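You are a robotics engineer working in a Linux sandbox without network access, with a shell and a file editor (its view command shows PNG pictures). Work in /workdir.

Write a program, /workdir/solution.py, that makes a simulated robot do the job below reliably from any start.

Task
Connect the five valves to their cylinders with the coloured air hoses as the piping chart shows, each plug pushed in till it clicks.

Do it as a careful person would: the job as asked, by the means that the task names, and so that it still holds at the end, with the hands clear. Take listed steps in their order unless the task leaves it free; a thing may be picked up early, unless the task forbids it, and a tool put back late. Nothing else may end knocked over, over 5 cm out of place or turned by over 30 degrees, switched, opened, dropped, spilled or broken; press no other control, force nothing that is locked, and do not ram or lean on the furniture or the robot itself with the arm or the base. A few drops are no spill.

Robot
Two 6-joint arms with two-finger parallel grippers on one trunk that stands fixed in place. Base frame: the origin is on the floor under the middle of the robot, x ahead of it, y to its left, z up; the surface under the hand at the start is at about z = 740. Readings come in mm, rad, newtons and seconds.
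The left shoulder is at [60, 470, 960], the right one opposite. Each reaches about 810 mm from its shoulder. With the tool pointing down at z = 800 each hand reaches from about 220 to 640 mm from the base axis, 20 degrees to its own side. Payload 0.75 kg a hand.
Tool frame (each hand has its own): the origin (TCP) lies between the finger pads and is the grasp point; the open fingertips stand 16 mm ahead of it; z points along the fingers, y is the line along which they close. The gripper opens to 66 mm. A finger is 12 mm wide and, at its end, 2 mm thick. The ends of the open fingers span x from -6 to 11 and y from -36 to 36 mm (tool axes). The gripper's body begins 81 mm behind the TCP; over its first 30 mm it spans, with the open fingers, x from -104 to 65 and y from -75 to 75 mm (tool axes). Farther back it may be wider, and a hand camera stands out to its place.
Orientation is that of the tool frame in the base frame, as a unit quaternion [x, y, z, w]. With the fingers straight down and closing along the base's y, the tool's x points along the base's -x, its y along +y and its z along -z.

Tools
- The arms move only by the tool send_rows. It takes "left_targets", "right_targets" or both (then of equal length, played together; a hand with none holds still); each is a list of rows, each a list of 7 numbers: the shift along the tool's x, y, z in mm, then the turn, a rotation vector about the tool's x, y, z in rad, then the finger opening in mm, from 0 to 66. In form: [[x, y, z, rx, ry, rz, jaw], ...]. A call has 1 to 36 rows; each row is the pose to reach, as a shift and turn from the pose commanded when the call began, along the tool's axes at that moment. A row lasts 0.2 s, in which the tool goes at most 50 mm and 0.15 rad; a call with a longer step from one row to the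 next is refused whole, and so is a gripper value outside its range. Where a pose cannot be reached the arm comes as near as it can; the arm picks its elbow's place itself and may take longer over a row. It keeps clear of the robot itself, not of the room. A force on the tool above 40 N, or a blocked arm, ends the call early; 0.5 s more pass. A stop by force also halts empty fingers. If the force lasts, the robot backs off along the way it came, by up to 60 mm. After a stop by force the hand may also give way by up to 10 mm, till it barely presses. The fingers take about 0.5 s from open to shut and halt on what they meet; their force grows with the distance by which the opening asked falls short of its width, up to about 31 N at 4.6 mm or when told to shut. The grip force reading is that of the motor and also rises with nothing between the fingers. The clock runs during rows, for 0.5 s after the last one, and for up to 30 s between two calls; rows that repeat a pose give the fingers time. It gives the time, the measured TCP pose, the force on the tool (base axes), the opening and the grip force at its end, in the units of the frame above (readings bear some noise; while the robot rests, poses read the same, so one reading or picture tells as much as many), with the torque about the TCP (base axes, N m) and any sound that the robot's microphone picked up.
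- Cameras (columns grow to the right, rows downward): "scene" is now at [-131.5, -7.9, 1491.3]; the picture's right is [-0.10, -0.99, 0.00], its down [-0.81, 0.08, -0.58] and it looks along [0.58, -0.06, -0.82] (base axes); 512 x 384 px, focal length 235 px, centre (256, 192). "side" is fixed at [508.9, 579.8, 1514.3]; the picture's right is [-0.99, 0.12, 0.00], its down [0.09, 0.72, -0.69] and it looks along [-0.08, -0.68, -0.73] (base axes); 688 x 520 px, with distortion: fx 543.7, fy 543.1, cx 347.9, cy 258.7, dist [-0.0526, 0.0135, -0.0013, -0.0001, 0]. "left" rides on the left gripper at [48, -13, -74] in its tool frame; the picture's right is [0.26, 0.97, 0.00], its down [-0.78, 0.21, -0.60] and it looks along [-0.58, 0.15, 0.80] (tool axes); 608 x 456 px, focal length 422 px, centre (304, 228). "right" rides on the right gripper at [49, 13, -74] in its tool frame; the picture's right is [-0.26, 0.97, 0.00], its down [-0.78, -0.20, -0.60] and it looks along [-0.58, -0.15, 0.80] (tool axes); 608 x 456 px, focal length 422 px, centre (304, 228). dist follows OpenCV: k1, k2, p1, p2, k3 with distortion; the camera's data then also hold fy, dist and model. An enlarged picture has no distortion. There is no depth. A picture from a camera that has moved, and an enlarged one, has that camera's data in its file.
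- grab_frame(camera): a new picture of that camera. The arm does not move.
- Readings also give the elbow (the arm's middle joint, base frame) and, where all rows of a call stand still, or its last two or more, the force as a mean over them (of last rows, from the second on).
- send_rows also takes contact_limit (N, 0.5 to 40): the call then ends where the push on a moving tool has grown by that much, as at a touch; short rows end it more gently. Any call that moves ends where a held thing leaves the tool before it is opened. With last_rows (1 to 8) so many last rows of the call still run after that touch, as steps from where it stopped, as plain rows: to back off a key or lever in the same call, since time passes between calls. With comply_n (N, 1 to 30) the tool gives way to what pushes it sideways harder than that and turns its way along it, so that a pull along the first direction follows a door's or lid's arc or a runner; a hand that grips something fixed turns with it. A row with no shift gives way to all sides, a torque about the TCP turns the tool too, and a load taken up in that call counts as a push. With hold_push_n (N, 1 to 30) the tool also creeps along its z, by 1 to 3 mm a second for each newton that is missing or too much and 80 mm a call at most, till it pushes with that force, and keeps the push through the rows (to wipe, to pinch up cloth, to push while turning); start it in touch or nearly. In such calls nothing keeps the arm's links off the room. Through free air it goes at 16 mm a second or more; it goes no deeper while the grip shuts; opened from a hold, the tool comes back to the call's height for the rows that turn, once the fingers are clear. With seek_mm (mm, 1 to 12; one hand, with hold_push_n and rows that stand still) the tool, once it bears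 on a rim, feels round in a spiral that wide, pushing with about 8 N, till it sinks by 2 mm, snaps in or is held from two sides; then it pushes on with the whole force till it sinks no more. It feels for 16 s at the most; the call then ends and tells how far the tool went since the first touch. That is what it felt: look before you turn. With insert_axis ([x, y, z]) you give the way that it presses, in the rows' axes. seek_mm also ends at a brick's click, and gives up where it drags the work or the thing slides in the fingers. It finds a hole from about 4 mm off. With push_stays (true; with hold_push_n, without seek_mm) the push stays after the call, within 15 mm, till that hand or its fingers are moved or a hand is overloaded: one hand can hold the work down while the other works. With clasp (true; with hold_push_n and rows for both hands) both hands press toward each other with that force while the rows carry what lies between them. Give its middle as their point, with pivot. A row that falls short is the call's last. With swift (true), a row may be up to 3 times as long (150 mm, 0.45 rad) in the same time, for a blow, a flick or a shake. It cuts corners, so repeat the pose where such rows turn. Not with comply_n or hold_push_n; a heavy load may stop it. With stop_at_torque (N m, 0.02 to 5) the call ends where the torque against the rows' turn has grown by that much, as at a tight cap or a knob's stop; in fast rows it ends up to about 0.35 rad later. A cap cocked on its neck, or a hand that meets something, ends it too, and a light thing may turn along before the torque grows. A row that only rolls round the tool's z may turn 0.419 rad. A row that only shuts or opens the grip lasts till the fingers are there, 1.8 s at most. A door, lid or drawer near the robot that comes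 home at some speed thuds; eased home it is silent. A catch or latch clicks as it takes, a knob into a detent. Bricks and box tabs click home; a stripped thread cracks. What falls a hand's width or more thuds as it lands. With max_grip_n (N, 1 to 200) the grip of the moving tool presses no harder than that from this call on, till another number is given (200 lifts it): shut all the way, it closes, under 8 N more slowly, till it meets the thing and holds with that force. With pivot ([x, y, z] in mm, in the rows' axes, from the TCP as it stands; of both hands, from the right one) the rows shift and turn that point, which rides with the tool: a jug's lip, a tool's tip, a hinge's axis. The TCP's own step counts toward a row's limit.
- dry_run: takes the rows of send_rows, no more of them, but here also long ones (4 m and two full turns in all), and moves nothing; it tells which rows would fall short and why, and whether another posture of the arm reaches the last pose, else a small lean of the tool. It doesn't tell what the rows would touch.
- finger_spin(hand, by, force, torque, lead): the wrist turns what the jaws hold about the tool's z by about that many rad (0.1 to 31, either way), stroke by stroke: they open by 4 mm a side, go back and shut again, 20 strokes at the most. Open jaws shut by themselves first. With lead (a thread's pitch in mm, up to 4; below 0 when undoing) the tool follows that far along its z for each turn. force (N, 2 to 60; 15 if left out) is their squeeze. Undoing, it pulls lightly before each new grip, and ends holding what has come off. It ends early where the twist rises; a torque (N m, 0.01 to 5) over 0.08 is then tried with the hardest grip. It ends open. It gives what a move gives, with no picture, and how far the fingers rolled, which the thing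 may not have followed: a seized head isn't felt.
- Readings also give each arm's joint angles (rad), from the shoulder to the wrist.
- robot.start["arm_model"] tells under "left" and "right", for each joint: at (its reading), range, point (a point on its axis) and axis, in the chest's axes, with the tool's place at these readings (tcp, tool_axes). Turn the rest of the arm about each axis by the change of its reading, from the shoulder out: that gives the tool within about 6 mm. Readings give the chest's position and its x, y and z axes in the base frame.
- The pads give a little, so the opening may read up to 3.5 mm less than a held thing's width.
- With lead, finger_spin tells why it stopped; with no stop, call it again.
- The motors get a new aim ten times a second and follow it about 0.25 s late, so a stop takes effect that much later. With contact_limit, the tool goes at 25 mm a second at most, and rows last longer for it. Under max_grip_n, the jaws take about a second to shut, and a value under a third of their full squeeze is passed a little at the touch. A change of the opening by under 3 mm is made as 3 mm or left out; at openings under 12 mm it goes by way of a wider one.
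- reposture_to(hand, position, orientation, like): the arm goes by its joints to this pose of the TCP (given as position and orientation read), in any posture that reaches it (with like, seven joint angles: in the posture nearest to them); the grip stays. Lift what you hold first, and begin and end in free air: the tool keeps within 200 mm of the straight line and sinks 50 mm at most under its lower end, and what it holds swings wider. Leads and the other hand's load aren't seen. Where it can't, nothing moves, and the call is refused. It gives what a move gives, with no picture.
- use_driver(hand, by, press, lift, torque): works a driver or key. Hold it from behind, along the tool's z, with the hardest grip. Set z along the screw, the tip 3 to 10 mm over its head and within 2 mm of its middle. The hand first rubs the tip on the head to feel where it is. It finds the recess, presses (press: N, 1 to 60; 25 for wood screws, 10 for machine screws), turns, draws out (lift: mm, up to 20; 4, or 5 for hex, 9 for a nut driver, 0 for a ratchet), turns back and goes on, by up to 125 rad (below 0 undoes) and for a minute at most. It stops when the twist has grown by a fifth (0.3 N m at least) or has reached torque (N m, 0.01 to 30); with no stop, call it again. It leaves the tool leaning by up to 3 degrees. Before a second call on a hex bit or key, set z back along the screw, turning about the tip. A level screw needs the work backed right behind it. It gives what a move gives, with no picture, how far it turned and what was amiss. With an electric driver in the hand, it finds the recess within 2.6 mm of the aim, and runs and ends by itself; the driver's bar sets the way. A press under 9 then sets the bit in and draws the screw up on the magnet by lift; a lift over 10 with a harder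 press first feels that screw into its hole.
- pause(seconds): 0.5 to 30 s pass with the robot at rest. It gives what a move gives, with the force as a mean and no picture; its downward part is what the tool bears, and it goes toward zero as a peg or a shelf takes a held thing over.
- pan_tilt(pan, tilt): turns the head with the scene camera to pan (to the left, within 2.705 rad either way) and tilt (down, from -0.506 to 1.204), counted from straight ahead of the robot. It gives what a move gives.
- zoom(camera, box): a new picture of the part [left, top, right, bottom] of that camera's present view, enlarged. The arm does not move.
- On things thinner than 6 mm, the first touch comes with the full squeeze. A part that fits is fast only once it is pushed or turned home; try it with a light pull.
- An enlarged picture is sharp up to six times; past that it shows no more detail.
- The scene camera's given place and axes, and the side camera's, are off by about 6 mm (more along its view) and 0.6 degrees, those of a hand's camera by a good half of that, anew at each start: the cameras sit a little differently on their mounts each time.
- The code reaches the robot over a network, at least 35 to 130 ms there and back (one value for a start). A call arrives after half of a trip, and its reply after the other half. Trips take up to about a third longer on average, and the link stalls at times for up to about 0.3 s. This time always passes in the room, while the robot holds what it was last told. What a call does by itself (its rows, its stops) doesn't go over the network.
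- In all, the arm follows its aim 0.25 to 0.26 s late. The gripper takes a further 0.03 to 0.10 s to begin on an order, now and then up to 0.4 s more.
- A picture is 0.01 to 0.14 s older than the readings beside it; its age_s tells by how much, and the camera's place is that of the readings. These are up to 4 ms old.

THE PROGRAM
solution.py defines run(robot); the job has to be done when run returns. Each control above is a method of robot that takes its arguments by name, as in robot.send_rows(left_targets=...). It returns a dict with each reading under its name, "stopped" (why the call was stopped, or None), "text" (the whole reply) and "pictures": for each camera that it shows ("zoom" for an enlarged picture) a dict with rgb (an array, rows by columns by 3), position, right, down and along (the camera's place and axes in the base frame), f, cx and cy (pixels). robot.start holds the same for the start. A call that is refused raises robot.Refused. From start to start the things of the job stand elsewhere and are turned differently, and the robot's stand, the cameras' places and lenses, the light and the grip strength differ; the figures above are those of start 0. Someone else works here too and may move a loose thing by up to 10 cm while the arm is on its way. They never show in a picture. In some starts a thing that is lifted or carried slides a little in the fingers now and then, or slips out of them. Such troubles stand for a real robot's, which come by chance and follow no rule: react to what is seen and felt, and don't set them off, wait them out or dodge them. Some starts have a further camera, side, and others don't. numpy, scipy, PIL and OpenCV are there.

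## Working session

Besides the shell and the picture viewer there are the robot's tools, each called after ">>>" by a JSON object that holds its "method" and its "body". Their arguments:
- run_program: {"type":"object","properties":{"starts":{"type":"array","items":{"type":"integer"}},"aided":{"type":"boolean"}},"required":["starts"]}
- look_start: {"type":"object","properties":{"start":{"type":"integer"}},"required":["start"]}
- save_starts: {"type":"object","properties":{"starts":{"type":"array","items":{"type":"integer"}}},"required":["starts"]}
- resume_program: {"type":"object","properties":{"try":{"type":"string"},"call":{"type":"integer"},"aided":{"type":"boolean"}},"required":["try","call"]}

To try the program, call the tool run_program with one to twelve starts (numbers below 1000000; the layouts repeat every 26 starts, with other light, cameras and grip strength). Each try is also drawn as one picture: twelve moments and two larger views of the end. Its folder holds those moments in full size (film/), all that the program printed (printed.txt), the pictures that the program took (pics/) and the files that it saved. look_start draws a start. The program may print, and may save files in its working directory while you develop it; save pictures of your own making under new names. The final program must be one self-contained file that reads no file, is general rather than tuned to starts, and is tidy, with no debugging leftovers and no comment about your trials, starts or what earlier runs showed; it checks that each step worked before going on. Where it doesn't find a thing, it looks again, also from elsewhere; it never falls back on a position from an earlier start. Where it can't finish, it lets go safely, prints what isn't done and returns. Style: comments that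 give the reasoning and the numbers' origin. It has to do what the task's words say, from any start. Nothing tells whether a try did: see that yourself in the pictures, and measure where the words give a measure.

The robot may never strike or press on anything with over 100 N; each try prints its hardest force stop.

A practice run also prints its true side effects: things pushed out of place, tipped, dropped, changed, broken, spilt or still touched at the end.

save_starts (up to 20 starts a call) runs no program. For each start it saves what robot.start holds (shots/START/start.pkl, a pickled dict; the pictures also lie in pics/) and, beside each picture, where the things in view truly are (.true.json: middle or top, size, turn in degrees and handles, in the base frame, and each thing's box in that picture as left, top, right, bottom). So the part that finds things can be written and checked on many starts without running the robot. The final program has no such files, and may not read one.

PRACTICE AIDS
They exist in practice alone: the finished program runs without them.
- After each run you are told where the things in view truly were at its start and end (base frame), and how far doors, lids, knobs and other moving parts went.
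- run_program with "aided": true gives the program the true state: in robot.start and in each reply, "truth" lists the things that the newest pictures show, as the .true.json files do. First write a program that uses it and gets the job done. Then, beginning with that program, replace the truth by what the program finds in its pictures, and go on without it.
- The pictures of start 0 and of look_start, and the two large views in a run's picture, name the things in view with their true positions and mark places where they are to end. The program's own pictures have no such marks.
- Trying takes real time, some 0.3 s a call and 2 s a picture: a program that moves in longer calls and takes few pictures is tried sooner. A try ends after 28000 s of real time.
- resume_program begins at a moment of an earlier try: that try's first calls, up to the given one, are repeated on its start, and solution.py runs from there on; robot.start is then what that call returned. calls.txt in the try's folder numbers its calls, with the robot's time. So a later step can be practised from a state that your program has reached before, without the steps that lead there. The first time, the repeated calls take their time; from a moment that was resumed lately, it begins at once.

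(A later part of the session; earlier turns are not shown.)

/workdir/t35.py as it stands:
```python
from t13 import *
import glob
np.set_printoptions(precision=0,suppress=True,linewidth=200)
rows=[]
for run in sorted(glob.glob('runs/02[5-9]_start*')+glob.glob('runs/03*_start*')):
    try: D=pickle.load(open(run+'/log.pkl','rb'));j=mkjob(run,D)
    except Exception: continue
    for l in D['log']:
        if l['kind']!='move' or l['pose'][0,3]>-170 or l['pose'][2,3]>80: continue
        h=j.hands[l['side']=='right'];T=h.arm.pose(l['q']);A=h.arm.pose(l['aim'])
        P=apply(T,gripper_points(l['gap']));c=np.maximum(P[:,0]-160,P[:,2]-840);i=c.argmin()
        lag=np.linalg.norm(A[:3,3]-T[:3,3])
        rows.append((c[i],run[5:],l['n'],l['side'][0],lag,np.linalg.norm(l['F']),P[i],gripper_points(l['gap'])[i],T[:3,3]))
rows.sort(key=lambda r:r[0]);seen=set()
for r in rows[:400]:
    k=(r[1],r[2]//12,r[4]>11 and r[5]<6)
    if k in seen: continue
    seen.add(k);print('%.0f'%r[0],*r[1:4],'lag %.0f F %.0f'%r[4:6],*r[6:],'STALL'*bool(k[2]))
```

View /workdir/v/a.png

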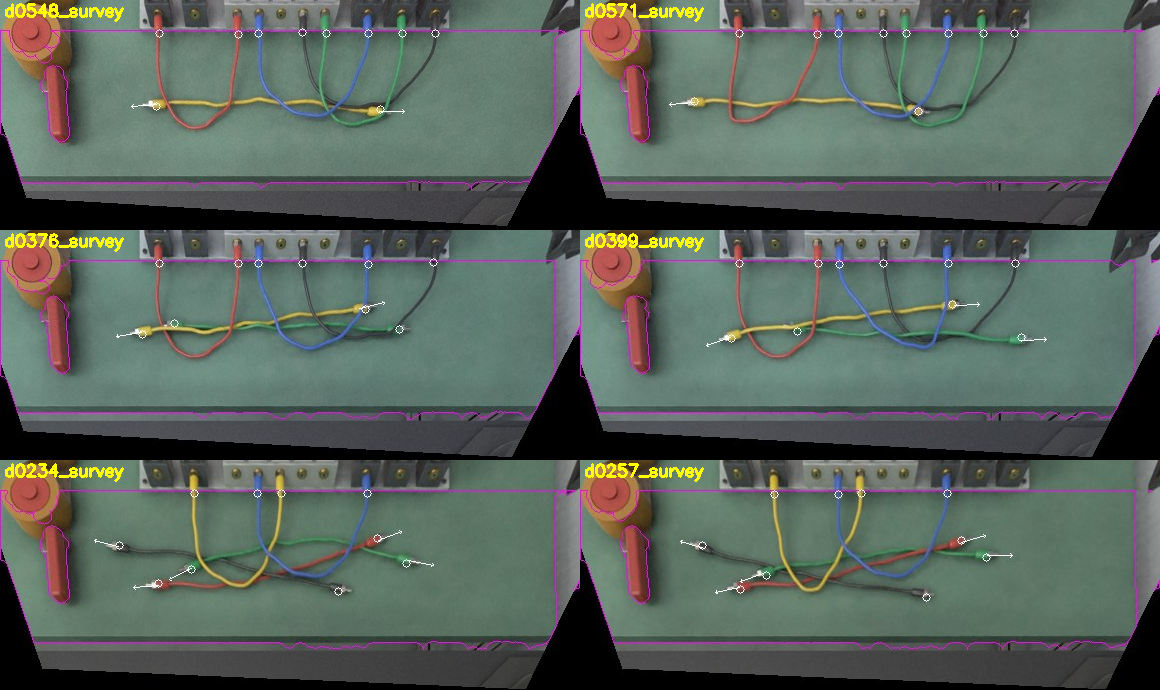

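```bash
cd /workdir && sed -i "s/glob.glob('runs\/02\[5-9\]_start\*')+glob.glob('runs\/03\*_start\*')/glob.glob('runs\/03*_start*')/" t35.py && python3 t35.py 2>/dev/null | head -16; for a in 030_start29:399:407 030_start31:529:537 030_start38:669:677; do IFS=: read r x y <<< $a; awk -F'[][ ]' -v x=$x -v y=$y '$2>=x && $2<=y' runs/$r/dev.txt | cut -c1-130; echo; done
```

```text
14 030_start38 66 r lag 6 F 3 [ 174. -139.  844.] [ -28.   75. -108.] [ 279. -162.  764.] 
15 030_start38 799 r lag 10 F 6 [ 175. -310.  845.] [-28. -75. -81.] [ 253. -311.  761.] 
16 030_start38 458 r lag 10 F 6 [ 176. -234.  851.] [-28.  75. -81.] [ 247. -195.  771.] 
16 030_start38 748 r lag 51 F 4 [ 176. -299.  852.] [-28. -75. -81.] [ 252. -329.  772.] STALL
16 030_start38 789 r lag 51 F 6 [ 176. -300.  851.] [-28. -75. -81.] [ 252. -331.  771.] STALL
16 030_start38 735 r lag 51 F 4 [ 176. -300.  851.] [-28. -75. -81.] [ 251. -332.  771.] STALL
16 030_start38 742 r lag 3 F 4 [ 176. -296.  854.] [-28. -75. -81.] [ 252. -326.  774.] 
16 030_start38 747 r lag 5 F 3 [ 176. -298.  852.] [-28. -75. -81.] [ 252. -328.  772.] 
17 030_start30 51 l lag 10 F 8 [177. 169. 846.] [ -28.  -75. -108.] [303. 186. 805.] 
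17 030_start38 731 r lag 11 F 4 [ 177. -300.  851.] [-28. -75. -81.] [ 252. -330.  771.] 
17 030_start38 788 r lag 5 F 4 [ 177. -300.  851.] [-28. -75. -81.] [ 252. -330.  771.] 
17 030_start38 776 r lag 51 F 5 [ 177. -300.  850.] [-28. -75. -81.] [ 252. -330.  770.] STALL
17 030_start38 758 r lag 13 F 3 [ 177. -299.  848.] [-28. -75. -81.] [ 252. -330.  768.] STALL
17 030_start38 757 r lag 9 F 4 [ 177. -299.  848.] [-28. -75. -81.] [ 252. -330.  768.] 
17 030_start38 774 r lag 5 F 4 [ 177. -299.  849.] [-28. -75. -81.] [ 253. -329.  770.] 
18 030_start38 468 r lag 5 F 3 [ 178. -221.  836.] [-28.  75. -81.] [ 249. -182.  756.] 
[399 621s]      tip [ 4.7 -0.3 -2.4] dir 0.0 0.1 f 5.0 F [-10.7  -3.    4.6] lag [-11 -10 -13   0  10  -5]
[400 622s]      tip [ 5.9 -0.4 -2.5] dir -0.1 0.1 f 5.0 F [-18.7  -4.5   9. ] lag [-14  -8 -17  -3   5  -6]
[401 624s]      tip [ 6.3 -0.3 -2.6] dir -0.3 0.0 f 8.0 F [-23.7  -5.6  11. ] lag [-24  -9 -23 -15   8  -3]
[402 625s]      tip [ 6.6 -0.4 -2.5] dir -0.3 0.1 f 11.0 F [-28.   -4.3  11.1] lag [-31 -11 -29  -8  12 -13]
[403 626s]      tip [ 6.8 -0.3 -2.5] dir -0.2 0.1 f 14.0 F [-28.3  -3.4   9.4] lag [-38 -12 -34 -11  17 -12]
[404 627s]      tip [ 7.  -0.3 -2.5] dir -0.1 0.1 f 17.0 F [-34.1  -5.8   9.8] lag [-45 -14 -39 -12  20 -13]
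[405 629s] STOPPED stopped in row 3 (right hand): the force on the tool passed its limit at 40 N (the readings are from after the 
[406 630s]      tip [ 6.9 -0.2 -2.4] dir 0.0 0.1 f 20.0 F [-2.6  0.5  4.5] lag [  0 -15  -5   0   2   0]
[407 631s]      tip [ 5.9 -0.3 -1.8] dir 0.1 0.5 f  F [12.7  4.8 -7.5] lag [  3 -30   8   0   0   4]

[529 910s]      tip [ 4.4 -1.6 -3.2] dir -0.1 -0.0 f 8.0 F [-16.1  10.    5.6] lag [-64 -31 -22 -20  -7   2]
[530 912s]      tip [ 5.4 -1.5 -3.4] dir -0.0 0.2 f 11.0 F [-21.5  14.7   6.3] lag [-88 -34 -22 -17  -6  -8]
[531 913s]      tip [ 7.5 -1.3 -3.4] dir -0.3 0.5 f 14.0 F [-20.7   9.5   5.2] lag [-110  -36  -24  -22   -5   -1]
[532 914s]      tip [ 7.9 -1.5 -3.9] dir -0.2 0.3 f 14.0 F [-27.9  16.7   6.4] lag [-112  -35  -27  -22   -7   -8]
[533 915s]      tip [ 8.  -1.5 -3.9] dir -0.1 0.4 f 17.0 F [-30.4  19.4   8.6] lag [-114  -39  -31  -21  -18  -18]
[534 917s]      tip [ 8.2 -1.5 -3.7] dir -0.0 0.4 f 20.0 F [-30.5  20.7   6.1] lag [-114  -42  -36  -23  -24  -27]
[534 917s]   push False f 20.0 depth 8.2 lag0 -114
[535 918s] STOPPED stopped in row 2 (left hand): the force on the tool passed its limit at 40 N (the readings are from after the s
[536 919s]      tip [ 6.8 -1.4 -2.3] dir 0.1 0.5 f  F [ 12.5 -15.3  -5.7] lag [  9 -37  -1  -1   9  -3]
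[537 920s]      tip [ -8.6  -0.9 -11.2] dir -0.6 0.1 f  F [  9.3 -13.2  -6.5] lag [ -3 -41 -14  -4   0   8]

[669 994s]      tip [ 3.4 -0.1 -0.3] dir -0.2 0.5 f 5.0 F [-9.9 -6.5  4.2] lag [-37 -15  -8 -15  -5  -4]
[670 995s]      tip [ 3.8 -0.2 -0.2] dir -0.0 0.6 f 5.0 F [-13.2 -10.2   5. ] lag [-41 -11 -16 -10  -5  -9]
[671 996s]      tip [ 7.6 -0.5 -0.6] dir 0.2 0.8 f 8.0 F [-15.6 -12.2   5.1] lag [-55 -17 -12 -20  -1  -3]
[672 997s]      tip [ 8.1 -0.3 -0.8] dir -0.0 0.7 f 8.0 F [-21.  -16.6   7. ] lag [-61 -15 -17 -21  -6 -11]
[673 998s]      tip [ 8.3 -0.5 -0.9] dir 0.2 0.7 f 11.0 F [-22.5 -11.3   7. ] lag [-81 -15 -21 -35  -5  -5]
[674 1000s]      tip [ 8.7 -0.7 -0.9] dir 0.3 0.7 f 14.0 F [-27.8 -16.8   7.2] lag [-100  -16  -23  -49   -5   -3]
[675 1001s] STOPPED stopped in row 3 (right hand): the force on the tool passed its limit at 40 N (the readings are from after the
[676 1002s]      tip [ 9.   1.1 -1.2] dir 0.5 1.1 f 17.0 F [3.5 6.8 1.2] lag [ -1 -21  -9   1   0   0]
[677 1003s]      tip [ 8.3  0.7 -0.5] dir 1.2 1.5 f  F [10.5 13.8 -6. ] lag [  8 -30  -7   7  14   3]
```

```bash
cd /workdir && wc -l src/*.py && cat src/p5_hand.py
```

```text
   122 src/dev.py
   161 src/p1_geometry.py
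   197 src/p2_vision.py
   238 src/p3_models.py
   239 src/p4_scene.py
   258 src/p5_hand.py
   256 src/p6_plan.py
   613 src/p7_job.py
    29 src/x1.py
    17 src/x2.py
  2130 total


# ---------------------------------------------------------------- one arm with its camera

# The joints' springs (N m per rad, shoulder to wrist), from how far they yield to a known push.
STIFFNESS = np.array([69., 240, 240, 23, 100, 9])
# How far the true arm may lie from the motors' reading: joint zeros (degrees), sag of the two weak
# wrist joints (rad per N m), the rack's place as the head camera gave it, and the tool's seat.
DOUBT = np.r_[np.array([1, .5, .4, 3.5, 2, 2.5]) * DEG, .02, .015,
              8, 6, 3, np.array([.1, .1, .4]) * DEG, 1, 1, 1.5, np.full(3, .35 * DEG)]


class Setback(Exception):
    """A step did not work out; the job goes on from a new look at the bench."""


class Link:
    """The robot's controls. A refusal becomes a Setback, and a click counts whichever call reports it."""

    def __init__(self, robot):
        self.robot, self.start, self.clicks = robot, robot.start, 0

    def __getattr__(self, control):
        def call(**arguments):
            try:
                reply = getattr(self.robot, control)(**arguments)
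            except self.robot.Refused as refusal:
                raise Setback(str(refusal))
            self.clicks += any(sound in str(reply.get('heard')) for sound in ('snap', 'click'))
            return reply
        return call


def tool_turn(yaw, lean, roll=0.):
    """The tool pointing down, leant forward, rolled about that forward line and turned to a heading."""
    return spin(Z, yaw) @ spin(X, roll) @ spin(Y, -lean) @ np.diag([-1., 1, -1])


def unwinds(*angles):
    """Whether a joint would have to go the long way round between one set of angles and the next."""
    return abs(np.diff(angles, axis=0)).max() > np.pi


class Hand:
    """Moves one arm in the rack's frame, allowing for its slack, its sag and its false readings."""

    def __init__(self, robot, side):
        self.robot, self.side = robot, side
        self.sign = 1 if side == 'left' else -1
        self.arm = Arm(robot.start, side)
        self.read(robot.start)
        self.aim, self.jaw = self.q.copy(), 66.
        self.rack = np.eye(4)
        self.mount = None  # tool to camera
        self.held, self.clarity = None, 0  # a held plug's pose in the tool's frame, and how well it showed
        self.errors, self.sightings = np.zeros(len(DOUBT)), []
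        self.forget()

    def read(self, reply):
        self.reply = reply
        self.q = np.array(reply[self.side + '_joint angles'], float)[Arm.JOINTS]
        # The angles come rounded to a milliradian, which is 0.7 mm; the tool's place is read finer.
        at = self.arm.pose(self.q)[:3, 3]
        self.q[:3] += np.linalg.solve(self.arm.jacobian(self.q, at)[:3, :3], reply[self.side + '_position'] - at)
        self.gap, self.force = reply[self.side + '_finger_gap'], reply[self.side + '_wrist_force']

    # ---- where the tool truly is

    def modelled(self, q, errors, load):
        true = q + errors[:6] + np.r_[0, 0, 0, errors[6:8], 0] * load
        return inverse(self.rack @ nudge(errors[8:14])) @ self.arm.pose(true) @ nudge(errors[14:])

    def pose(self, q=None):
        q = self.q if q is None else q
        return inverse(self.fix) @ self.modelled(q, self.errors, self.arm.load(q))

    def angles(self, T):
        """The readings at which the tool has a pose; None out of reach."""
        e = self.errors
        q = self.arm.angles(self.rack @ nudge(e[8:14]) @ self.fix @ T @ inverse(nudge(e[14:])))
        return None if q is None else q - e[:6] - np.r_[0, 0, 0, e[6:8], 0] * self.arm.load(q - e[:6])

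    def room(self, T):
        return self.arm.room(self.angles(T))

    def forget(self):
        """Drops the correction that held near the last place sighted."""
        self.fix, self.fix_cov, self.sighted_at = np.eye(4), spread(2.5, .6), None

    # ---- looking

    def look(self):
        return grab(self.robot, self.side)

    def hide_fingers(self, view, sides=(-1, 1), grow=4):
        for side in sides:
            view.hide(apply(self.mount, finger_hull(self.gap, side)), grow)

    def to_camera(self):
        return self.mount @ inverse(self.pose())

    def find_mount(self, views):
        """Places the camera on the gripper by the open fingers' outline; it is 2 to 4 mm off as given."""
        read = frame(Rotation.from_quat(self.reply[self.side + '_orientation']).as_matrix(),
                     self.reply[self.side + '_position'])
        given, edges = inverse(views[-1].pose) @ read, finger_edges(self.gap)
        matchers, fits = [Matcher(view, 44, 2) for view in views], []
        # At a wrong distance a rib of one finger passes for its outline, so each distance is tried.
        for farther in range(-8, 17, 2):
            scores = sum(matcher.scores(edges, shifted(given, farther * Z)) for matcher in matchers)
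            shift = matchers[0].shifts.reshape(-1, 2)[scores.argmax()] * 95 / views[0].f  # the tips are 95 mm away
            fits.append(Fit(views, lambda eye: edges, lambda x: nudge(x) @ given, spread([3, 3, 4], .35),
                            [12, 8, 5, 3, 2], np.r_[shift, farther, 0, 0, 0]))
        fit = max(fits, key=lambda fit: fit.share)
        self.mount = fit.pose
        return fit.share > .75

    def sight_rack(self, view, y, wide=0):
        """Corrects the pose by the rack round the place y; `wide` (pixels) first searches that far."""
        at, T, here = frame(p=y * Y), self.to_camera(), self.pose()
        if wide:
            matcher, edges = Matcher(view, wide, 2), rack_edges(inverse(T)[:3, 3])
            rolled = [frame(spin(Z, roll)) @ T for roll in np.arange(-8, 9, 1.6) * DEG * wide / 80]
            (_, (du, dv)), T = max(((matcher.best(edges, T), T) for T in rolled), key=lambda match: match[0][0])
            T = nudge([0, 0, 0, -dv / view.f, du / view.f, 0]) @ T
            prior, reaches = spread(12, 3), [14, 10, 7, 5, 3, 2, 2]
        elif self.sighted_at is None:
            prior, reaches = self.fix_cov, [12, 8, 5, 3, 2, 2]
        else:
            # The readings hold to about a fiftieth of the way gone since.
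            gone = np.linalg.norm(here[:3, 3] - self.sighted_at)
            prior, reaches = self.fix_cov + spread(.3 + gone / 50, .08 + gone / 300), [6, 4, 2, 2]
        fit = Fit([view], rack_edges, lambda x: T @ at @ nudge(x) @ inverse(at), prior, reaches)
        if fit.share < .6 or fit.count < 25:
            return None
        self.fix = self.modelled(self.q, self.errors, self.arm.load(self.q)) @ inverse(self.mount) @ fit.pose
        self.fix_cov, self.sighted_at = fit.cov, self.pose()[:3, 3]
        # The arm's model is good to about 0.7 mm and 0.15 degrees at best.
        weight = np.linalg.inv(np.linalg.cholesky(
            np.linalg.inv(fit.info + np.linalg.inv(spread(30, 10))) + spread(.7, .15)))
        return self.q.copy(), self.arm.load(self.q), inverse(at) @ inverse(fit.pose) @ self.mount, at, weight

    def learn(self, sighting):
        """Fits the arm's errors to all the sightings of the rack so far."""
        self.sightings.append(sighting)

        def misses(u):
            return np.concatenate([u] + [weight @ numbers(seen @ inverse(self.modelled(q, u * DOUBT, load)) @ at)
                                         for q, load, seen, at, weight in self.sightings])

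        self.errors = DOUBT * least_squares(misses, self.errors / DOUBT, loss='soft_l1', f_scale=2, max_nfev=8).x
        self.forget()

    # ---- moving

    def slack(self, q):
        """The aim's lead over each joint as it moves down and up: sag under load, and friction.

        The friction is taken at four fifths of its size, so that a reversal errs on the short side.
        """
        load = self.arm.load(q)
        sag = -np.array([0, 2.15, 1.8, 10, 5.8, 0]) * load
        friction = np.array([2, 4.8, 2.7, 3.3, 4.3, 3.5]) + np.array([0, 1, 1.5, 6, 0, 0]) * abs(load)
        return (sag - .8 * friction) / 1000, (sag + .8 * friction) / 1000

    def rest(self):
        """The aim that holds the arm where it is."""
        return self.q + np.mean(self.slack(self.q), 0)

    def send(self, aims):
        """Sends the motors through joint aims; raises Setback if the robot stops short."""
        aims = list(aims) + [aims[-1]]
        for first in range(0, len(aims), 36):
            origin = inverse(self.arm.pose(self.aim))
            rows = [[*map(float, numbers(origin @ self.arm.pose(aim))), float(self.jaw)] for aim in aims[first:first + 36]]
            self.read(self.robot.send_rows(**{self.side + '_targets': rows}))
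            self.aim = aims[first:first + 36][-1]
            if self.reply['stopped']:
                self.aim = self.rest()
                raise Setback(self.reply['stopped'])

    def follow(self, route, pace=1.):
        """Moves freely through joint angles, leading each joint by its slack in the way that it turns."""
        aims, q, lead = [], self.q, self.aim - self.q
        for goal in route:
            low, high = self.slack(goal)
            still = np.array([.3, .3, .3, 1.5, 1, 3]) / 1000  # turns that shift the tool by 0.2 mm or less
            lead = np.where(goal - q > still, high, np.where(goal - q < -still, low, np.clip(lead, low, high)))
            last = aims[-1] if aims else self.aim
            step = numbers(inverse(self.arm.pose(last)) @ self.arm.pose(goal + lead))
            count = int(max(np.linalg.norm(step[:3]) / 40, np.linalg.norm(step[3:]) / .12,
                            abs(goal + lead - last).max() / .15) / pace) + 1
            aims += [last + (goal + lead - last) * (i + 1) / count for i in range(count)]
            q = goal
        self.send(aims)
        self.aim = self.q + np.clip(self.aim - self.q, *self.slack(self.q))

    def step_to(self, T, pace=.5):
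        """A short move through free air."""
        q = self.angles(T)
        if self.arm.room(q) < -.02 or unwinds(self.q, q):
            raise Setback('out of reach')
        self.follow([q], pace)

    def glide(self, shift):
        """Shifts the aim without turning it.

        Small turns reach the motors in jumps of some 10 mrad, which throw the tool about by 2 mm;
        plain shifts that keep their direction are followed to 0.3 mm.
        """
        aim = self.arm.angles(shifted(self.arm.pose(self.aim), self.rack[:3, :3] @ shift))
        if self.arm.room(aim) < -.1:
            raise Setback('out of reach')
        self.send([aim])
        # The stiff joints would lag this far only under some 40 N. So the robot has cut the move short unasked.
        if abs(self.aim - self.rest())[STIFFNESS > 80].max() > .05:
            self.aim = self.rest()
            raise Setback('the arm falls short')

    def sink(self, point, heights):
        """Glides down to heights over a point; what it meets on the way, it bears on with about 12 N.

        Friction alone reads up to 6 N, and in touch the arm gives a millimetre for every 4.5 N.
        """
        for height in heights:
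            shift, load = point + height * Z - self.pose()[:3, 3], self.force[2]
            if load > 6.5 or height < 2:
                shift = np.r_[shift[:2] * (load < 12), max(shift[2], (load - 12) / 4.5)]
            self.glide(shift)

    def press(self, T, lead, force, at):
        """Aims at a pose, plus the slack `lead`, plus what the joints' springs need for a force at a point."""
        q = self.angles(T)
        if q is None:
            raise Setback('out of reach')
        J = self.arm.jacobian(q, apply(self.arm.pose(q) @ inverse(T), at))
        yields = J[:3].T @ self.rack[:3, :3] / 1000 / STIFFNESS[:, None]  # rad per N along the rack's axes
        # The robot counts as blocked once its weak waist lags by 0.13 rad. A side force, which the bore
        # bears, keeps the waist under that.
        waist = yields[0] @ force
        force = force - (waist - np.clip(waist, -.11, .11)) / yields[0, 1] * Y
        aim = q + lead + yields @ force
        count = int(abs(aim - self.aim).max() / .04) + 2
        self.send([self.aim + (aim - self.aim) * (i + 1) / count for i in range(count)])

    def relax(self):
        """Takes off whatever force the aim holds."""
        self.send([self.aim + (self.rest() - self.aim) * share for share in (.34, .67, 1)])

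    def set_jaw(self, opening):
        self.jaw = opening
        self.send([self.aim] * 2)

    def reposture(self, T):
        """Lets the robot find its own way to a pose of the base frame."""
        self.read(self.robot.reposture_to(hand=self.side, position=[float(v) for v in T[:3, 3]],
                                          orientation=Rotation.from_matrix(T[:3, :3]).as_quat().tolist()))
        self.aim = self.arm.angles(T)
```

```bash
cd /workdir && cat src/p6_plan.py
```

```text
# ---------------------------------------------------------------- keeping clear, and choosing grips

# Leant this far, the housing on the gripper's back stays in front of the cylinders' heads,
# and the camera looks at the port from just above the plug.
LEAN = 40 * DEG
OVERHEAD = BENCH + 100  # the fingertips then clear the hoses, which arch up to 50 mm from their ports
OPENING = 27.  # leaves 5 mm beside the sleeve, and passes between seated plugs


def skin(xs, ys, zs, pitch=14):
    """Points over a box."""
    axes = [np.linspace(a, b, int(abs(b - a) / pitch) + 2) for a, b in (xs, ys, zs)]
    grid = np.stack(np.meshgrid(*axes, indexing='ij'), -1)
    inner = np.zeros(grid.shape[:3], bool)
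    inner[1:-1, 1:-1, 1:-1] = True
    return grid[~inner]


# The gripper in the tool's axes: rail, motor and wrist, housing, camera; and one finger, y from its pad.
BODY = np.vstack([skin((-28, 28), (-75, 75), (-81, -108)), skin((-32, 32), (-38, 38), (-108, -270), 22),
                  skin((-105, -28), (-22, 22), (-97, -138)), skin((38, 65), (-25, 25), (-72, -98))])
DIGIT = np.vstack([FINGER[:3] + (FINGER[[5, 4, 3]] - FINGER[:3]) * share for share in np.arange(0, 1.1, .25)]
                  + [skin((-24, 28), (0, 36), (-45, -81), 18)])


def gripper_points(gap):
    finger = DIGIT + gap / 2 * Y
    return np.vstack([finger, finger * (1, -1, 1), BODY])


def rack_clearance(points):
    outside = np.maximum(np.maximum(RACK_BOXES[:, 0] - points[:, None], points[:, None] - RACK_BOXES[:, 1]), 0)
    return np.sqrt((outside ** 2).sum(-1).min())


def clearance(hand, T, gap, survey):
    """The gripper's least distance from the rack, from foreign things and from the robot's own base plate."""
    points = apply(T, gripper_points(gap))
    base = apply(hand.rack, points)
    plate = np.maximum(base[:, 0] - 175, base[:, 2] - 843).min()  # the robot lets it come no nearer than this
    near = points[points[:, 0] > -40]
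    return min(rack_clearance(near) if len(near) else 40, survey.clearance(points), plate)


def elbow_clearance(hand, q, survey):
    """The elbow's distance from the wall at the bench's right end; the arm is some 100 mm thick there."""
    return apply(inverse(hand.rack), hand.arm.chain(q)[1][2])[1] - survey.right_end - 50


def level(plug):
    """A plug's frame without its roll."""
    return frame(spin(Z, heading(plug)) @ spin(Y, -np.arcsin(np.clip(plug[2, 0], -1, 1))), plug[:3, 3])


class Grip:
    """A way to hold a plug by its sleeve: the tool's lean and roll, facing the tip or (backward) the hose."""

    def __init__(self, lean, roll, backward=False):
        self.lean, self.roll, self.backward = lean, roll, backward
        # The pads reach past the sleeve's axis until the lower fingertip is at the bench.
        down = np.array([np.sin(lean), 0, np.cos(lean)])
        past = (8 - 7 * abs(np.sin(roll))) / np.cos(roll)
        tip, along = np.array([4.1, 0, 14.5]), np.array([.1, 0, 1])  # the pad's middle line
        touch = tip + along * ((FINGER[:3] @ down).max() - past - tip @ down) / (along @ down)
        R = tool_turn(np.pi * backward, lean, roll)
        self.tool = frame(R, GRIP * X - R @ touch)  # in the plug's frame

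    def poses(self, plug):
        """Where the tool looks from afar, where it looks from just above, and where it grips."""
        T = level(plug) @ self.tool
        back = -spin(Z, heading(plug) + np.pi * self.backward)[:, 0] * (.3 + self.lean)
        return shifted(T, 62 * back + 55 * Z), shifted(T, 11 * back + 22 * Z), T

    def cost(self, hand, plug, survey, spare=0.):
        """How awkward this grip is here, or None if it cannot be had; `spare` asks for more room."""
        poses, facing = self.poses(plug), wrap(heading(plug) + np.pi * self.backward)
        q = hand.angles(poses[2])
        room = min(hand.arm.room(q), hand.room(poses[0]))
        # The last joint follows the waist and the heading. Past its end it would have to unwind and kink the hose.
        if room < .04 + spare / 100 or abs(facing) > 140 * DEG or abs(q[5] - q[0] - hand.sign * facing) > np.pi:
            return None
        clear = min(clearance(hand, T, OPENING, survey) for T in poses[::-2])
        if clear < 5 + spare:
            return None
        return abs(self.roll) / DEG + 5 * self.backward + 200 * max(0, .15 - room) + 2 * max(0, 14 - clear)


PLUGGING_GRIPS = [Grip(LEAN, roll * DEG) for roll in (0, -12, 12, -24, 24)]
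MOVING_GRIPS = [Grip(lean * DEG, roll * DEG, backward) for roll in (0, -18, 18, -36, 36)
                for backward in (False, True) for lean in (20, 40, 0)]
# A bare hose is only 6 mm high, so both fingertips have to come down flat on the bench.
HOSE_GRIPS = [Grip(lean * DEG, 0, backward) for lean in (0, 15) for backward in (False, True)]


def best_grip(grips, hand, plug, survey, spare=0.):
    """(cost, grip), or None."""
    best = None
    for grip in grips:
        cost = grip.cost(hand, plug, survey, spare)
        if cost is not None and (best is None or cost < best[0]):
            best = cost, grip
            if cost < 6:
                break
    return best


def unrolled(held):
    """A held plug's frame (in the tool's) rolled so that its y lies along the tool's."""
    z = unit(np.cross(held[:3, 0], Y))
    return frame(np.c_[held[:3, 0], np.cross(z, held[:3, 0]), z], held[:3, 3])


def centred(held):
    """A held plug's frame as the pads leave it: midway between them, and parallel to them."""
    axis = unit(held[:3, 0] * (1, 0, 1))
    return frame(np.c_[axis, Y, np.cross(axis, Y)], held[:3, 3] * (1, 0, 1))


def offering(held, tip, roll):
    """The tool's pose that holds the plug along X with its tip at a point."""
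    return frame(spin(X, roll), np.asarray(tip) - TIP * X) @ inverse(unrolled(held))


def port_roll(hand, held, port):
    """(cost, roll): the least roll about the port's axis at which the arm can push a held plug home."""
    best = None
    for roll in np.array([0, -6, 6, -12, 12, -18, 18, -24, 24, -32, 32]) * DEG:
        first, home = (offering(held, (x, PORT_Y[port], 0), roll) for x in (-55, 14))
        angles = [hand.angles(first), hand.angles(home)]
        room, clear = min(map(hand.arm.room, angles)), rack_clearance(apply(home, BODY))
        if room > .04 and clear > 2 and not unwinds(*[hand.q] * (hand.held is not None), *angles):
            cost = abs(roll) / DEG + 300 * max(0, .16 - room) + 3 * max(0, 10 - clear)
            best = min(best or (cost, roll), (cost, roll))
    return best


def route(hand, waypoints):
    """Joint angles along straight lines through poses, bending the line where it is hard to follow."""
    angles, start, end = [], hand.pose(), hand.angles(waypoints[-1])
    if hand.arm.room(end) < -.02:
        return None
    for goal in waypoints:
        way = numbers(inverse(start) @ goal)
        count = int(max(np.linalg.norm(way[:3]) / 75, np.linalg.norm(way[3:]) / .35)) + 1
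        line = [hand.angles(between(start, goal, (i + 1) / count)) for i in range(count)]
        angles += [q for q in line[:-1] if hand.arm.room(q) > .08] + line[-1:]
        start = goal
    # A wrist joint that would pass its end and come back stays on this side of it.
    return [q for q in angles if (abs(q - hand.q) + abs(q - end) - abs(end - hand.q)).max() < np.pi]


def route_clearance(hand, angles, survey, gap, loaded):
    """The least clearance on the way, leaving out the first 15 mm, where the tool is known to be free."""
    least, last, start = 99., hand.q, hand.pose()[:3, 3]
    for q in angles:
        count = int(abs(q - last).max() / .07) + 1
        for i in range(count):
            now = last + (q - last) * (i + 1) / count
            T = hand.pose(now)
            if np.linalg.norm(T[:3, 3] - start) > 15:
                points = apply(T, np.vstack([gripper_points(gap)[::3], loaded]))
                least = min(least, clearance(hand, T, gap, survey), points[:, 2].min() - BENCH - 10,
                            rack_clearance(points[-len(loaded):]), elbow_clearance(hand, now, survey))
        last = q
    return least


def travel(hand, goal, survey, held=None, pace=1.):
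    """Goes to a pose over the top of all hoses, and higher or farther from the rack if need be."""
    start = hand.pose()
    loaded = np.zeros((1, 3)) if held is None else apply(held, [[TIP, 0, 0], [0, 0, 0]])
    gap = max(hand.gap, hand.jaw)
    wanted = min(14., clearance(hand, goal, gap, survey) - 3, clearance(hand, start, gap, survey))
    best = None
    detours = ((0, 0), (0, -100), (50, -100), (50, -160), (130, -120), (130, -200), (220, -150))
    for rise, back in detours if held is None else detours[:4]:  # the higher ones would tear a plug from the fingers
        raised = [frame(T[:3, :3], (min(T[0, 3], back), T[1, 3], max(T[2, 3], OVERHEAD + rise))) for T in (start, goal)]
        stops = [T for T, end in zip(raised, (start, goal)) if abs(T - end).max() > 8 and hand.room(T) > 0]
        angles = route(hand, stops + [goal])
        if angles is None or held is not None and unwinds(hand.q, *angles):
            break
        clear = route_clearance(hand, angles, survey, gap, loaded)
        if best is None or clear > best[0] + 1:
            best = clear, angles
        if clear >= wanted:
            break
    if best is None or best[0] < min(3., wanted):
        raise Setback('no clear way')
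    hand.follow(best[1], pace)
    if np.linalg.norm(hand.pose()[:3, 3] - goal[:3, 3]) > 25:  # a free arm arrives within 10 mm
        raise Setback('something holds the hand back')


# ---------------------------------------------------------------- carrying a loose hose
# A stage is a place for the held plug: x, y, height over the bench, heading and dip in degrees.
# A hose is stiff. It leaves the plug straight, and its other end hangs some 120 mm behind and 390 mm lower.

HANG = 490.  # from this height the other end clears all that lies on the bench
# Where a hose can end that makes a quarter turn from its port: how awkward it is, x, and how far to the side.
FAR_PLACES = ((0, -150, 340), (8, -185, 335), (8, -125, 345), (12, -150, 300), (25, -130, 270))
PLAIN_HOLD = inverse(PLUGGING_GRIPS[0].tool)


def carrying(held, stage):
    x, y, height, yaw, dip = stage
    return frame(spin(Z, yaw * DEG) @ spin(Y, dip * DEG), (x, y, BENCH + height)) @ inverse(unrolled(held))


def can_carry(hand, held, stage, survey):
    q = hand.angles(carrying(held, stage))
    return hand.arm.room(q) > .1 and elbow_clearance(hand, q, survey) > 14


def lowering(hand, held, port, far, survey):
    """The stages that set a hanging hose's other end down at `far` and lay it from there toward a port, or None.

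    The plug points along the bench until the hose lies, for the bench is shallower than a hose is long.
    """
    s, y, stages = hand.sign, PORT_Y[port], []
    for stage in ((far[0] + 17, far[1] - s * 120, HANG, -s * 82, 0), (far[0] + 17, far[1] - s * 120, 415, -s * 82, 0),
                  (far[0] * .7, far[1] - s * 330, 268, -s * 67, 10),
                  (-80, y + s * max(s * (far[1] - y) - 370, -60), 156, -s * 32, 10)):
        # An arm at full stretch stays a little to its own side, and lower for that.
        nearby = (stage + k * np.array([0, s * 15, -8, 0, 0]) for k in range(1 if stage[2] > 400 else 5))
        stages.append(next((near for near in nearby if can_carry(hand, held, near, survey)), None))
    return None if any(stage is None for stage in stages) else stages


def hoisting(hand, held, plug, top, survey):
    """The stages that draw a hose up along its own line, which shifts no other, and turn it in the air to `top`."""
    s, (x, y, _) = hand.sign, apply(plug, 200 * X)
    drawn = np.array([np.clip(x, -185, -100), s * min(s * y, 460), 150, heading(plug) / DEG, 0])
    above = np.r_[drawn[:2], HANG, drawn[3:]]
    up = next((stage for stage in np.linspace(above, top, 26) if can_carry(hand, held, stage, survey)), top)
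    stages = [drawn, up] if can_carry(hand, held, drawn, survey) else [up]
    if s * up[3] > 0:  # the hose swings round behind the plug, so it turns near the rack
        halfway = up + (top - up) * up[3] / (up[3] - top[3])
        stages.append(np.r_[-90, halfway[1:]])
    return stages + [top]


def quarter_turn(handle, port, side, along):
    """Places through which a hand swings a hose from its port round to one side, holding it `along` mm out.

    It first draws the hose in and up, which brings an end that hangs over the bench's edge above the bench.
    """
    radius = min(125, (along - 50) / (np.pi / 2))
    last = np.array([-50 - radius, side * (along - 50 - radius * (np.pi / 2 - 1)), 0])
    mouth = np.array([0, PORT_Y[port], LYING])
    turn = wrap(side * 102 * DEG - heading(handle))
    place = lambda point, share: frame(spin(Z, heading(handle) + share * turn), mouth + point)
    first, up = handle[:3, 3] - mouth, .65 * along * Z
    return [place(.65 * first + up, 0), place(.33 * (first + last) + up, .6), place(.7 * last + up, 1),
            place(.9 * last + .4 * up, 1), place(last, 1)]
```

```bash
cd /workdir && sed -n 1,330p src/p7_job.py
```

```text
# ---------------------------------------------------------------- the job

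BENCH_Z = 740.  # the height given for the work surface; the hands' cameras correct it
MOST_PUSH = 20.
MOST_STEPS = 60  # ten plugs take about fifteen steps; the rest is room for bad luck
HEAD_TURNS = ((-.05, .85), (-.15, .7), (.1, .95), (-.3, .8), (.25, .8))  # pan and tilt

# A port to fill, with the ways to serve it: (cost, hand, far). With `far` the hand first lifts the whole
# hose and lays it out afresh, so that its other plug comes to lie there.
Goal = collections.namedtuple('Goal', 'colour port ways')
# A hand takes a hose at `handle`, which is its plug or (`bare`) the hose itself, and either lays that down
# at `place`, perhaps by way of the places `via`, or plugs it in.
Step = collections.namedtuple('Step', 'cost colour port hand grip handle bare place via far',
                              defaults=(False, None, (), None))


class Job:
    def __init__(self, robot):
        self.robot = Link(robot)
        self.hands = [Hand(self.robot, side) for side in ('left', 'right')]
        self.head_turns = list(HEAD_TURNS)
        self.colours = self.survey = self.whole = self.camera = None
        self.clicked, self.seated = set(), set()  # ports whose plug has clicked, and those where it still sits
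        self.history = []  # the steps so far that have not seated a plug
        self.misjudged = []  # plugs as the head's camera placed them, and as a hand's camera then found them
        self.refuges = []  # where the thing in the hand can be laid down after a setback

    # ---- getting to know the place

    @staticmethod
    def parking(hand):
        """High over the arm's own corner of the bench, out of the head camera's way (base frame)."""
        return frame(tool_turn(-hand.sign * 10 * DEG, 10 * DEG), (330, hand.sign * 430, 1000))

    def park(self, hand):
        hand.forget()
        try:
            travel(hand, hand.pose(hand.arm.angles(self.parking(hand))), self.survey)
        except Setback:
            with contextlib.suppress(Setback):
                hand.step_to(shifted(hand.pose(), 90 * Z - 30 * X))
            hand.reposture(self.parking(hand))

    def bench_views(self):
        corners = list(itertools.product((190, 620), (-560, 440), (BENCH_Z,))) + [(560, 0, BENCH_Z + 150)]
        return zoom_tiles(self.robot, self.whole, np.array(corners))

    def look_round(self):
        """Finds the rack, and reads the chart if that is still to do, with the head turned anew for each try."""
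        while self.head_turns:
            pan, tilt = self.head_turns.pop(0)
            self.robot.pan_tilt(pan=pan, tilt=tilt)
            self.whole = grab(self.robot, 'scene')
            views = self.bench_views()
            found = locate_rack(views, BENCH_Z)
            if found is None:
                continue
            rack, self.camera = found
            self.survey = Survey(views, self.camera)
            if self.colours:
                return True
            for hand in self.hands:
                hand.rack = rack
            column = self.whole.pixels(inverse(self.camera)[:3, 3])[0]
            for edges in sheets(self.whole, column)[:4]:
                self.colours = read_chart(zoom(self.robot, 'scene', edges))
                if self.colours:
                    return True
        return False

    def calibrate(self, hand):
        """Learns the arm's errors from the rack, seen first from afar and then from the sides."""
        s, middle = hand.sign, 150 if hand.sign > 0 else -170
        stands = [(-220, 0, 220, 0, 15), (-200, 0, 130, 0, 28), (-150, 150, 90, -40, 30), (-190, -110, 80, 40, 36),
                  (-260, 60, 170, -15, 25), (-230, -60, 140, 15, 30), (-160, 0, 60, 0, 40)]
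        views = [hand.look()]
        for x, y, z, yaw, lean in stands:
            T = frame(tool_turn(s * yaw * DEG, lean * DEG), (x, middle + s * y, z))
            if len(hand.sightings) == 4 or hand.room(T) < .05:
                continue
            try:
                travel(hand, T, self.survey)
            except Setback:
                continue
            view = hand.look()
            if hand.mount is None or len(views) < 4:
                views.append(view)
                if not hand.find_mount(views):
                    continue
            hand.hide_fingers(view)
            sighting = hand.sight_rack(view, middle, (80, 40, 24)[min(len(hand.sightings), 2)])
            if sighting:
                hand.learn(sighting)
            hand.forget()
            view.hidden[:] = 0
        self.park(hand)
        return len(hand.sightings) >= 2

    # ---- taking a plug and laying it down

    @staticmethod
    def spot(hand, step, expected, doubt):
        """The handle's pose by the hand's camera, or None if it does not show where it is expected."""
        view, T = hand.look(), hand.to_camera()
        hand.hide_fingers(view)
        if step.bare:
            found = find_hose(view, step.colour, T @ expected)
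            return None if found is None else inverse(T) @ found
        fit = fit_plug(view, step.colour, T @ level(expected), doubt)
        return inverse(T) @ fit.pose if fit.share > .55 else None

    def take(self, step):
        """Grips a plug or a hose that lies on the bench, and lifts it."""
        hand, grip, handle = step.hand, step.grip, step.handle
        hand.jaw = 40.
        travel(hand, grip.poses(handle)[0], self.survey)
        seen = self.spot(hand, step, handle, spread([7, 6, 3.5], [40, 3, 5]))
        hand.jaw = OPENING
        if seen is None:
            # Another hose may cross the line of sight; from higher up it does not.
            hand.step_to(shifted(grip.poses(handle)[1], 45 * Z))
            seen = self.spot(hand, step, handle, spread([7, 6, 3.5], [40, 5, 7]))
        if seen is None:
            raise Setback('it is not where it was')
        for _ in range(3):
            handle = seen
            if grip.cost(hand, handle, self.survey, -4) is None:
                truly = frame(spin(Z, heading(handle)), (*handle[:2, 3], LYING))
                self.misjudged.append((step.handle, truly))
                raise Setback('it lies awkwardly')
            hand.step_to(grip.poses(handle)[1])
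            seen = self.spot(hand, step, handle, spread([3.5, 2.5, 2], [40, 2, 2.5]))
            if seen is None:
                break
            off = numbers(inverse(hand.pose()) @ grip.poses(seen)[1])
            if np.linalg.norm(off[:3]) < 7 and np.linalg.norm(off[3:]) < 5 * DEG:
                handle = seen
                break
        goal = grip.poses(handle)[2]
        # In a rolled grip the lower finger, standing open, meets the bench early.
        floor = shifted(goal, (OPENING - 14) / 2 * abs(np.sin(grip.roll)) * Z)
        hand.step_to(shifted(floor, 13 * Z))
        hand.sink(floor[:3, 3], (7, 2.5, .5, -1.5))  # the last 1.5 mm make sure that the fingertips are at the bench
        if hand.pose()[2, 3] - goal[2, 3] > 3.5:
            # A fingertip may stand on something beside the plug; nearer the plug it slips down between the two.
            hand.set_jaw(11. if step.bare else 19.)
            hand.sink(goal[:3, 3], (0, 0))
            if hand.pose()[2, 3] - goal[2, 3] > 4.5:
                raise Setback('something is in the way of a finger')
        hand.set_jaw(0.)
        self.check_grip(step)
        hand.held, self.refuges = centred(inverse(hand.pose()) @ handle), [handle]
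        nipple, survey = apply(handle, 18 * X), self.survey
        if not step.bare and min(survey.near(nipple, set(COLOURS) - {step.colour}),
                                 survey.value(survey.things, nipple[None])[0] - 10) < 20:
            # Whatever lies over the nipple would be lifted with it and catch on the fingers.
            hand.step_to(shifted(hand.pose(), 5 * Z - 28 * level(handle)[:3, 0]))
        hand.step_to(shifted(hand.pose(), 45 * Z))
        self.check_grip(step)

    @staticmethod
    def check_grip(step):
        """The pads give by some 1.5 mm on the 15 mm sleeve. A hose that rests on others sits higher, where they part."""
        least, most = (.6, 7.2) if step.bare else (11.2, 16.2)
        if not least < step.hand.gap < most:
            raise Setback('the fingers shut to %.0f mm' % step.hand.gap)

    def feel(self, hand, view, colour, search):
        """Sees how the plug lies in the fingers; it searches if told to, or if the plug seems to have slid."""
        hidden, view.hidden = view.hidden, np.zeros_like(view.hidden)
        hand.hide_fingers(view, (-hand.sign,), 2)
        # Against the rack the plug's outline is too unsure to tell its distance any better.
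        ray = unit(inverse(hand.mount @ hand.held)[:3, 3])
        flat = np.eye(6) - .8 * np.outer(np.r_[ray, 0, 0, 0], np.r_[ray, 0, 0, 0])
        fit = fit_plug(view, colour, hand.mount @ hand.held, flat @ spread([.3, .15, .3], [1, .5, .25]) @ flat, False)
        if search or fit.share < hand.clarity - .15:
            other = fit_plug(view, colour, hand.mount @ centred(hand.held), spread([3.5, .4, 2.5], [40, 4, .7]))
            if other.share > fit.share + .1 or not hand.clarity:
                fit = other
            hand.clarity = fit.share
        view.hidden = hidden
        if fit.share < .4:
            raise Setback('the plug does not show in the fingers')
        hand.held = inverse(hand.mount) @ fit.pose

    def lay_down(self, step, place, via=()):
        """Lays what the hand holds at a place on the bench."""
        hand, T = step.hand, step.grip.poses(place)[2]
        for stop in via:
            hand.step_to(step.grip.poses(stop)[2], .4)
        if not via:
            travel(hand, shifted(T, 30 * Z), self.survey, hand.held, .6)
        hand.step_to(shifted(T, 12 * Z))
        hand.sink(T[:3, 3], (6, 2.5))
        self.let_go(step)

    @staticmethod
    def let_go(step):
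        step.hand.held = None
        step.hand.set_jaw(55. if step.bare else OPENING)  # a bent hose would stay wedged in a narrow gap
        step.hand.step_to(shifted(step.hand.pose(), 45 * Z - 10 * X))

    def pay_out(self, step):
        """Draws the hose up out of all the others, and lays it on top of them from `far` toward its port.

        So its second plug comes to lie where it is easy to take, and no finished loop can trap it.
        """
        hand = step.hand
        stages = lowering(hand, hand.held, step.port, step.far, self.survey)
        if stages is None:
            raise Setback('the hose cannot be laid out with this grip')
        top, *downward = stages
        for stage in hoisting(hand, hand.held, step.handle, top, self.survey):
            travel(hand, carrying(hand.held, stage), self.survey, hand.held, .5)
        self.robot.pause(seconds=2)  # for the swing to die down
        places = [frame(spin(Z, -hand.sign * turn * DEG), (x, PORT_Y[step.port] + hand.sign * dy, LYING))
                  for turn in (70, 35) for x in (-150, -190, -120) for dy in (0, -40, 40)]
        self.refuges = sorted(places, key=lambda place: self.crowding(step.colour, place, 10)) + self.refuges
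        for stage in downward:
            travel(hand, carrying(hand.held, stage), self.survey, hand.held, .4)

    # ---- plugging it in

    def align(self, hand, colour, port, search=False, wide=0):
        """Places both the plug and the port by one picture."""
        view = hand.look()
        self.feel(hand, view, colour, search)
        hand.hide_fingers(view)
        view.hide(apply(hand.mount @ hand.held, PLUG_HULL), 3)
        for other in self.seated:
            view.hide(apply(hand.to_camera() @ seat(other), PLUG_HULL), 5)
        return hand.sight_rack(view, PORT_Y[port], wide)

    @staticmethod
    def tip(hand, port):
        return apply(hand.pose() @ hand.held, TIP * X) - PORT_Y[port] * Y

    def approach(self, hand, colour, port, aim):
        """Brings the tip up to the port's face at the point `aim` (y, z), without a joint reversing.

        Gives the aim's lead and where the tip touches, or None if the plug has turned in the fingers.
        """
        for x in (-34, -25, -18, -12, -7.5, -4, -1.5, 1):
            tip = self.tip(hand, port)
            step = x - tip[0]
            if step > .7:
                hand.glide(np.r_[step, np.clip(.8 * (aim - tip[1:]), -.45 * step, .45 * step)])
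            if x in (-18, -7.5):
                before = hand.held[:3, 0]
                self.align(hand, colour, port)
                if hand.held[:3, 0] @ before < np.cos(2.5 * DEG):
                    return None
            if x == -1.5:
                lead, touch = hand.aim - hand.q, self.tip(hand, port)[1:]
        return lead, touch

    def push(self, hand, port, roll, lead, patience):
        """Pushes along the port's axis, harder whenever the plug stalls, until it clicks.

        A tip that has not sunk in at `patience` newtons has missed the bore.
        """
        mouth, force, clicks = PORT_Y[port] * Y, 2., self.robot.clicks
        goal = self.tip(hand, port)
        for _ in range(20):
            before = self.tip(hand, port)
            # At its mouth the bore centres the tip, and from there the push keeps its line.
            goal = np.r_[before[0] + 1.2, (before if before[0] < 2.5 else goal)[1:]]
            hand.press(offering(hand.held, mouth + goal, roll), lead, force * X, mouth)
            depth = self.tip(hand, port)[0]
            if self.robot.clicks > clicks:
                return
            if depth - before[0] < 1.2:
                if force >= MOST_PUSH or (force >= patience and depth < 2):
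                    return
                force += 3

    def insert(self, hand, colour, port, roll):
        """Offers the held plug to the port until it clicks, aiming a little differently after each miss."""
        mouth, misses, clicks = PORT_Y[port] * Y, [], self.robot.clicks
        offer = lambda *point: offering(hand.held, mouth + point, roll)
        travel(hand, offer(-62, 0, 2), self.survey, hand.held, .6)
        sighting = self.align(hand, colour, port)
        if sighting is None:
            hand.step_to(offer(-70, 0, 20))
            sighting = self.align(hand, colour, port, wide=24)
        if sighting is None:
            raise Setback('the port does not show')
        for attempt in range(7):
            roll = self.check_hold(hand, colour, port)
            hand.step_to(offer(-45, 0, 0))
            arrival = self.approach(hand, colour, port, next_try(misses))
            if arrival:
                with contextlib.suppress(Setback):
                    self.push(hand, port, roll, arrival[0], 5 + 6 * (attempt % 3 == 2))
                with contextlib.suppress(Setback):
                    hand.relax()
                if self.robot.clicks > clicks:
                    return sighting
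                if self.tip(hand, port)[0] < 5.5:
                    misses.append(arrival[1])
                for back in (4, 10):
                    hand.step_to(shifted(hand.pose(), -back * X))
            hand.step_to(offer(-62, 0, 2))
            self.align(hand, colour, port, True)
        raise Setback('the plug does not go in')

    def check_hold(self, hand, colour, port):
        """The roll for pushing the plug home as it is held now.

        A plug that shows badly, or sits at the very fingertips, is better taken anew than pushed.
        Black shows less against the fingers, and each earlier step for the port lowers the demand.
        """
        excuse = .03 * sum(step.port == port for step in self.history) + .13 * (colour == 'black')
        if hand.clarity < .56 - excuse or apply(hand.held, GRIP * X) @ (np.sin(LEAN), 0, np.cos(LEAN)) > 16.5:
            raise Setback('the plug sits badly in the fingers')
        way = port_roll(hand, hand.held, port)
        if way is None:
            raise Setback('the port is out of reach with this grip')
        return way[1]

    def plug_in(self, step):
        hand, colour, port, clicks = step.hand, step.colour, step.port, self.robot.clicks
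        hand.clarity = 0
        self.feel(hand, hand.look(), colour, True)
        roll = self.check_hold(hand, colour, port)
        if step.far is not None:
            self.pay_out(step)
        try:
```

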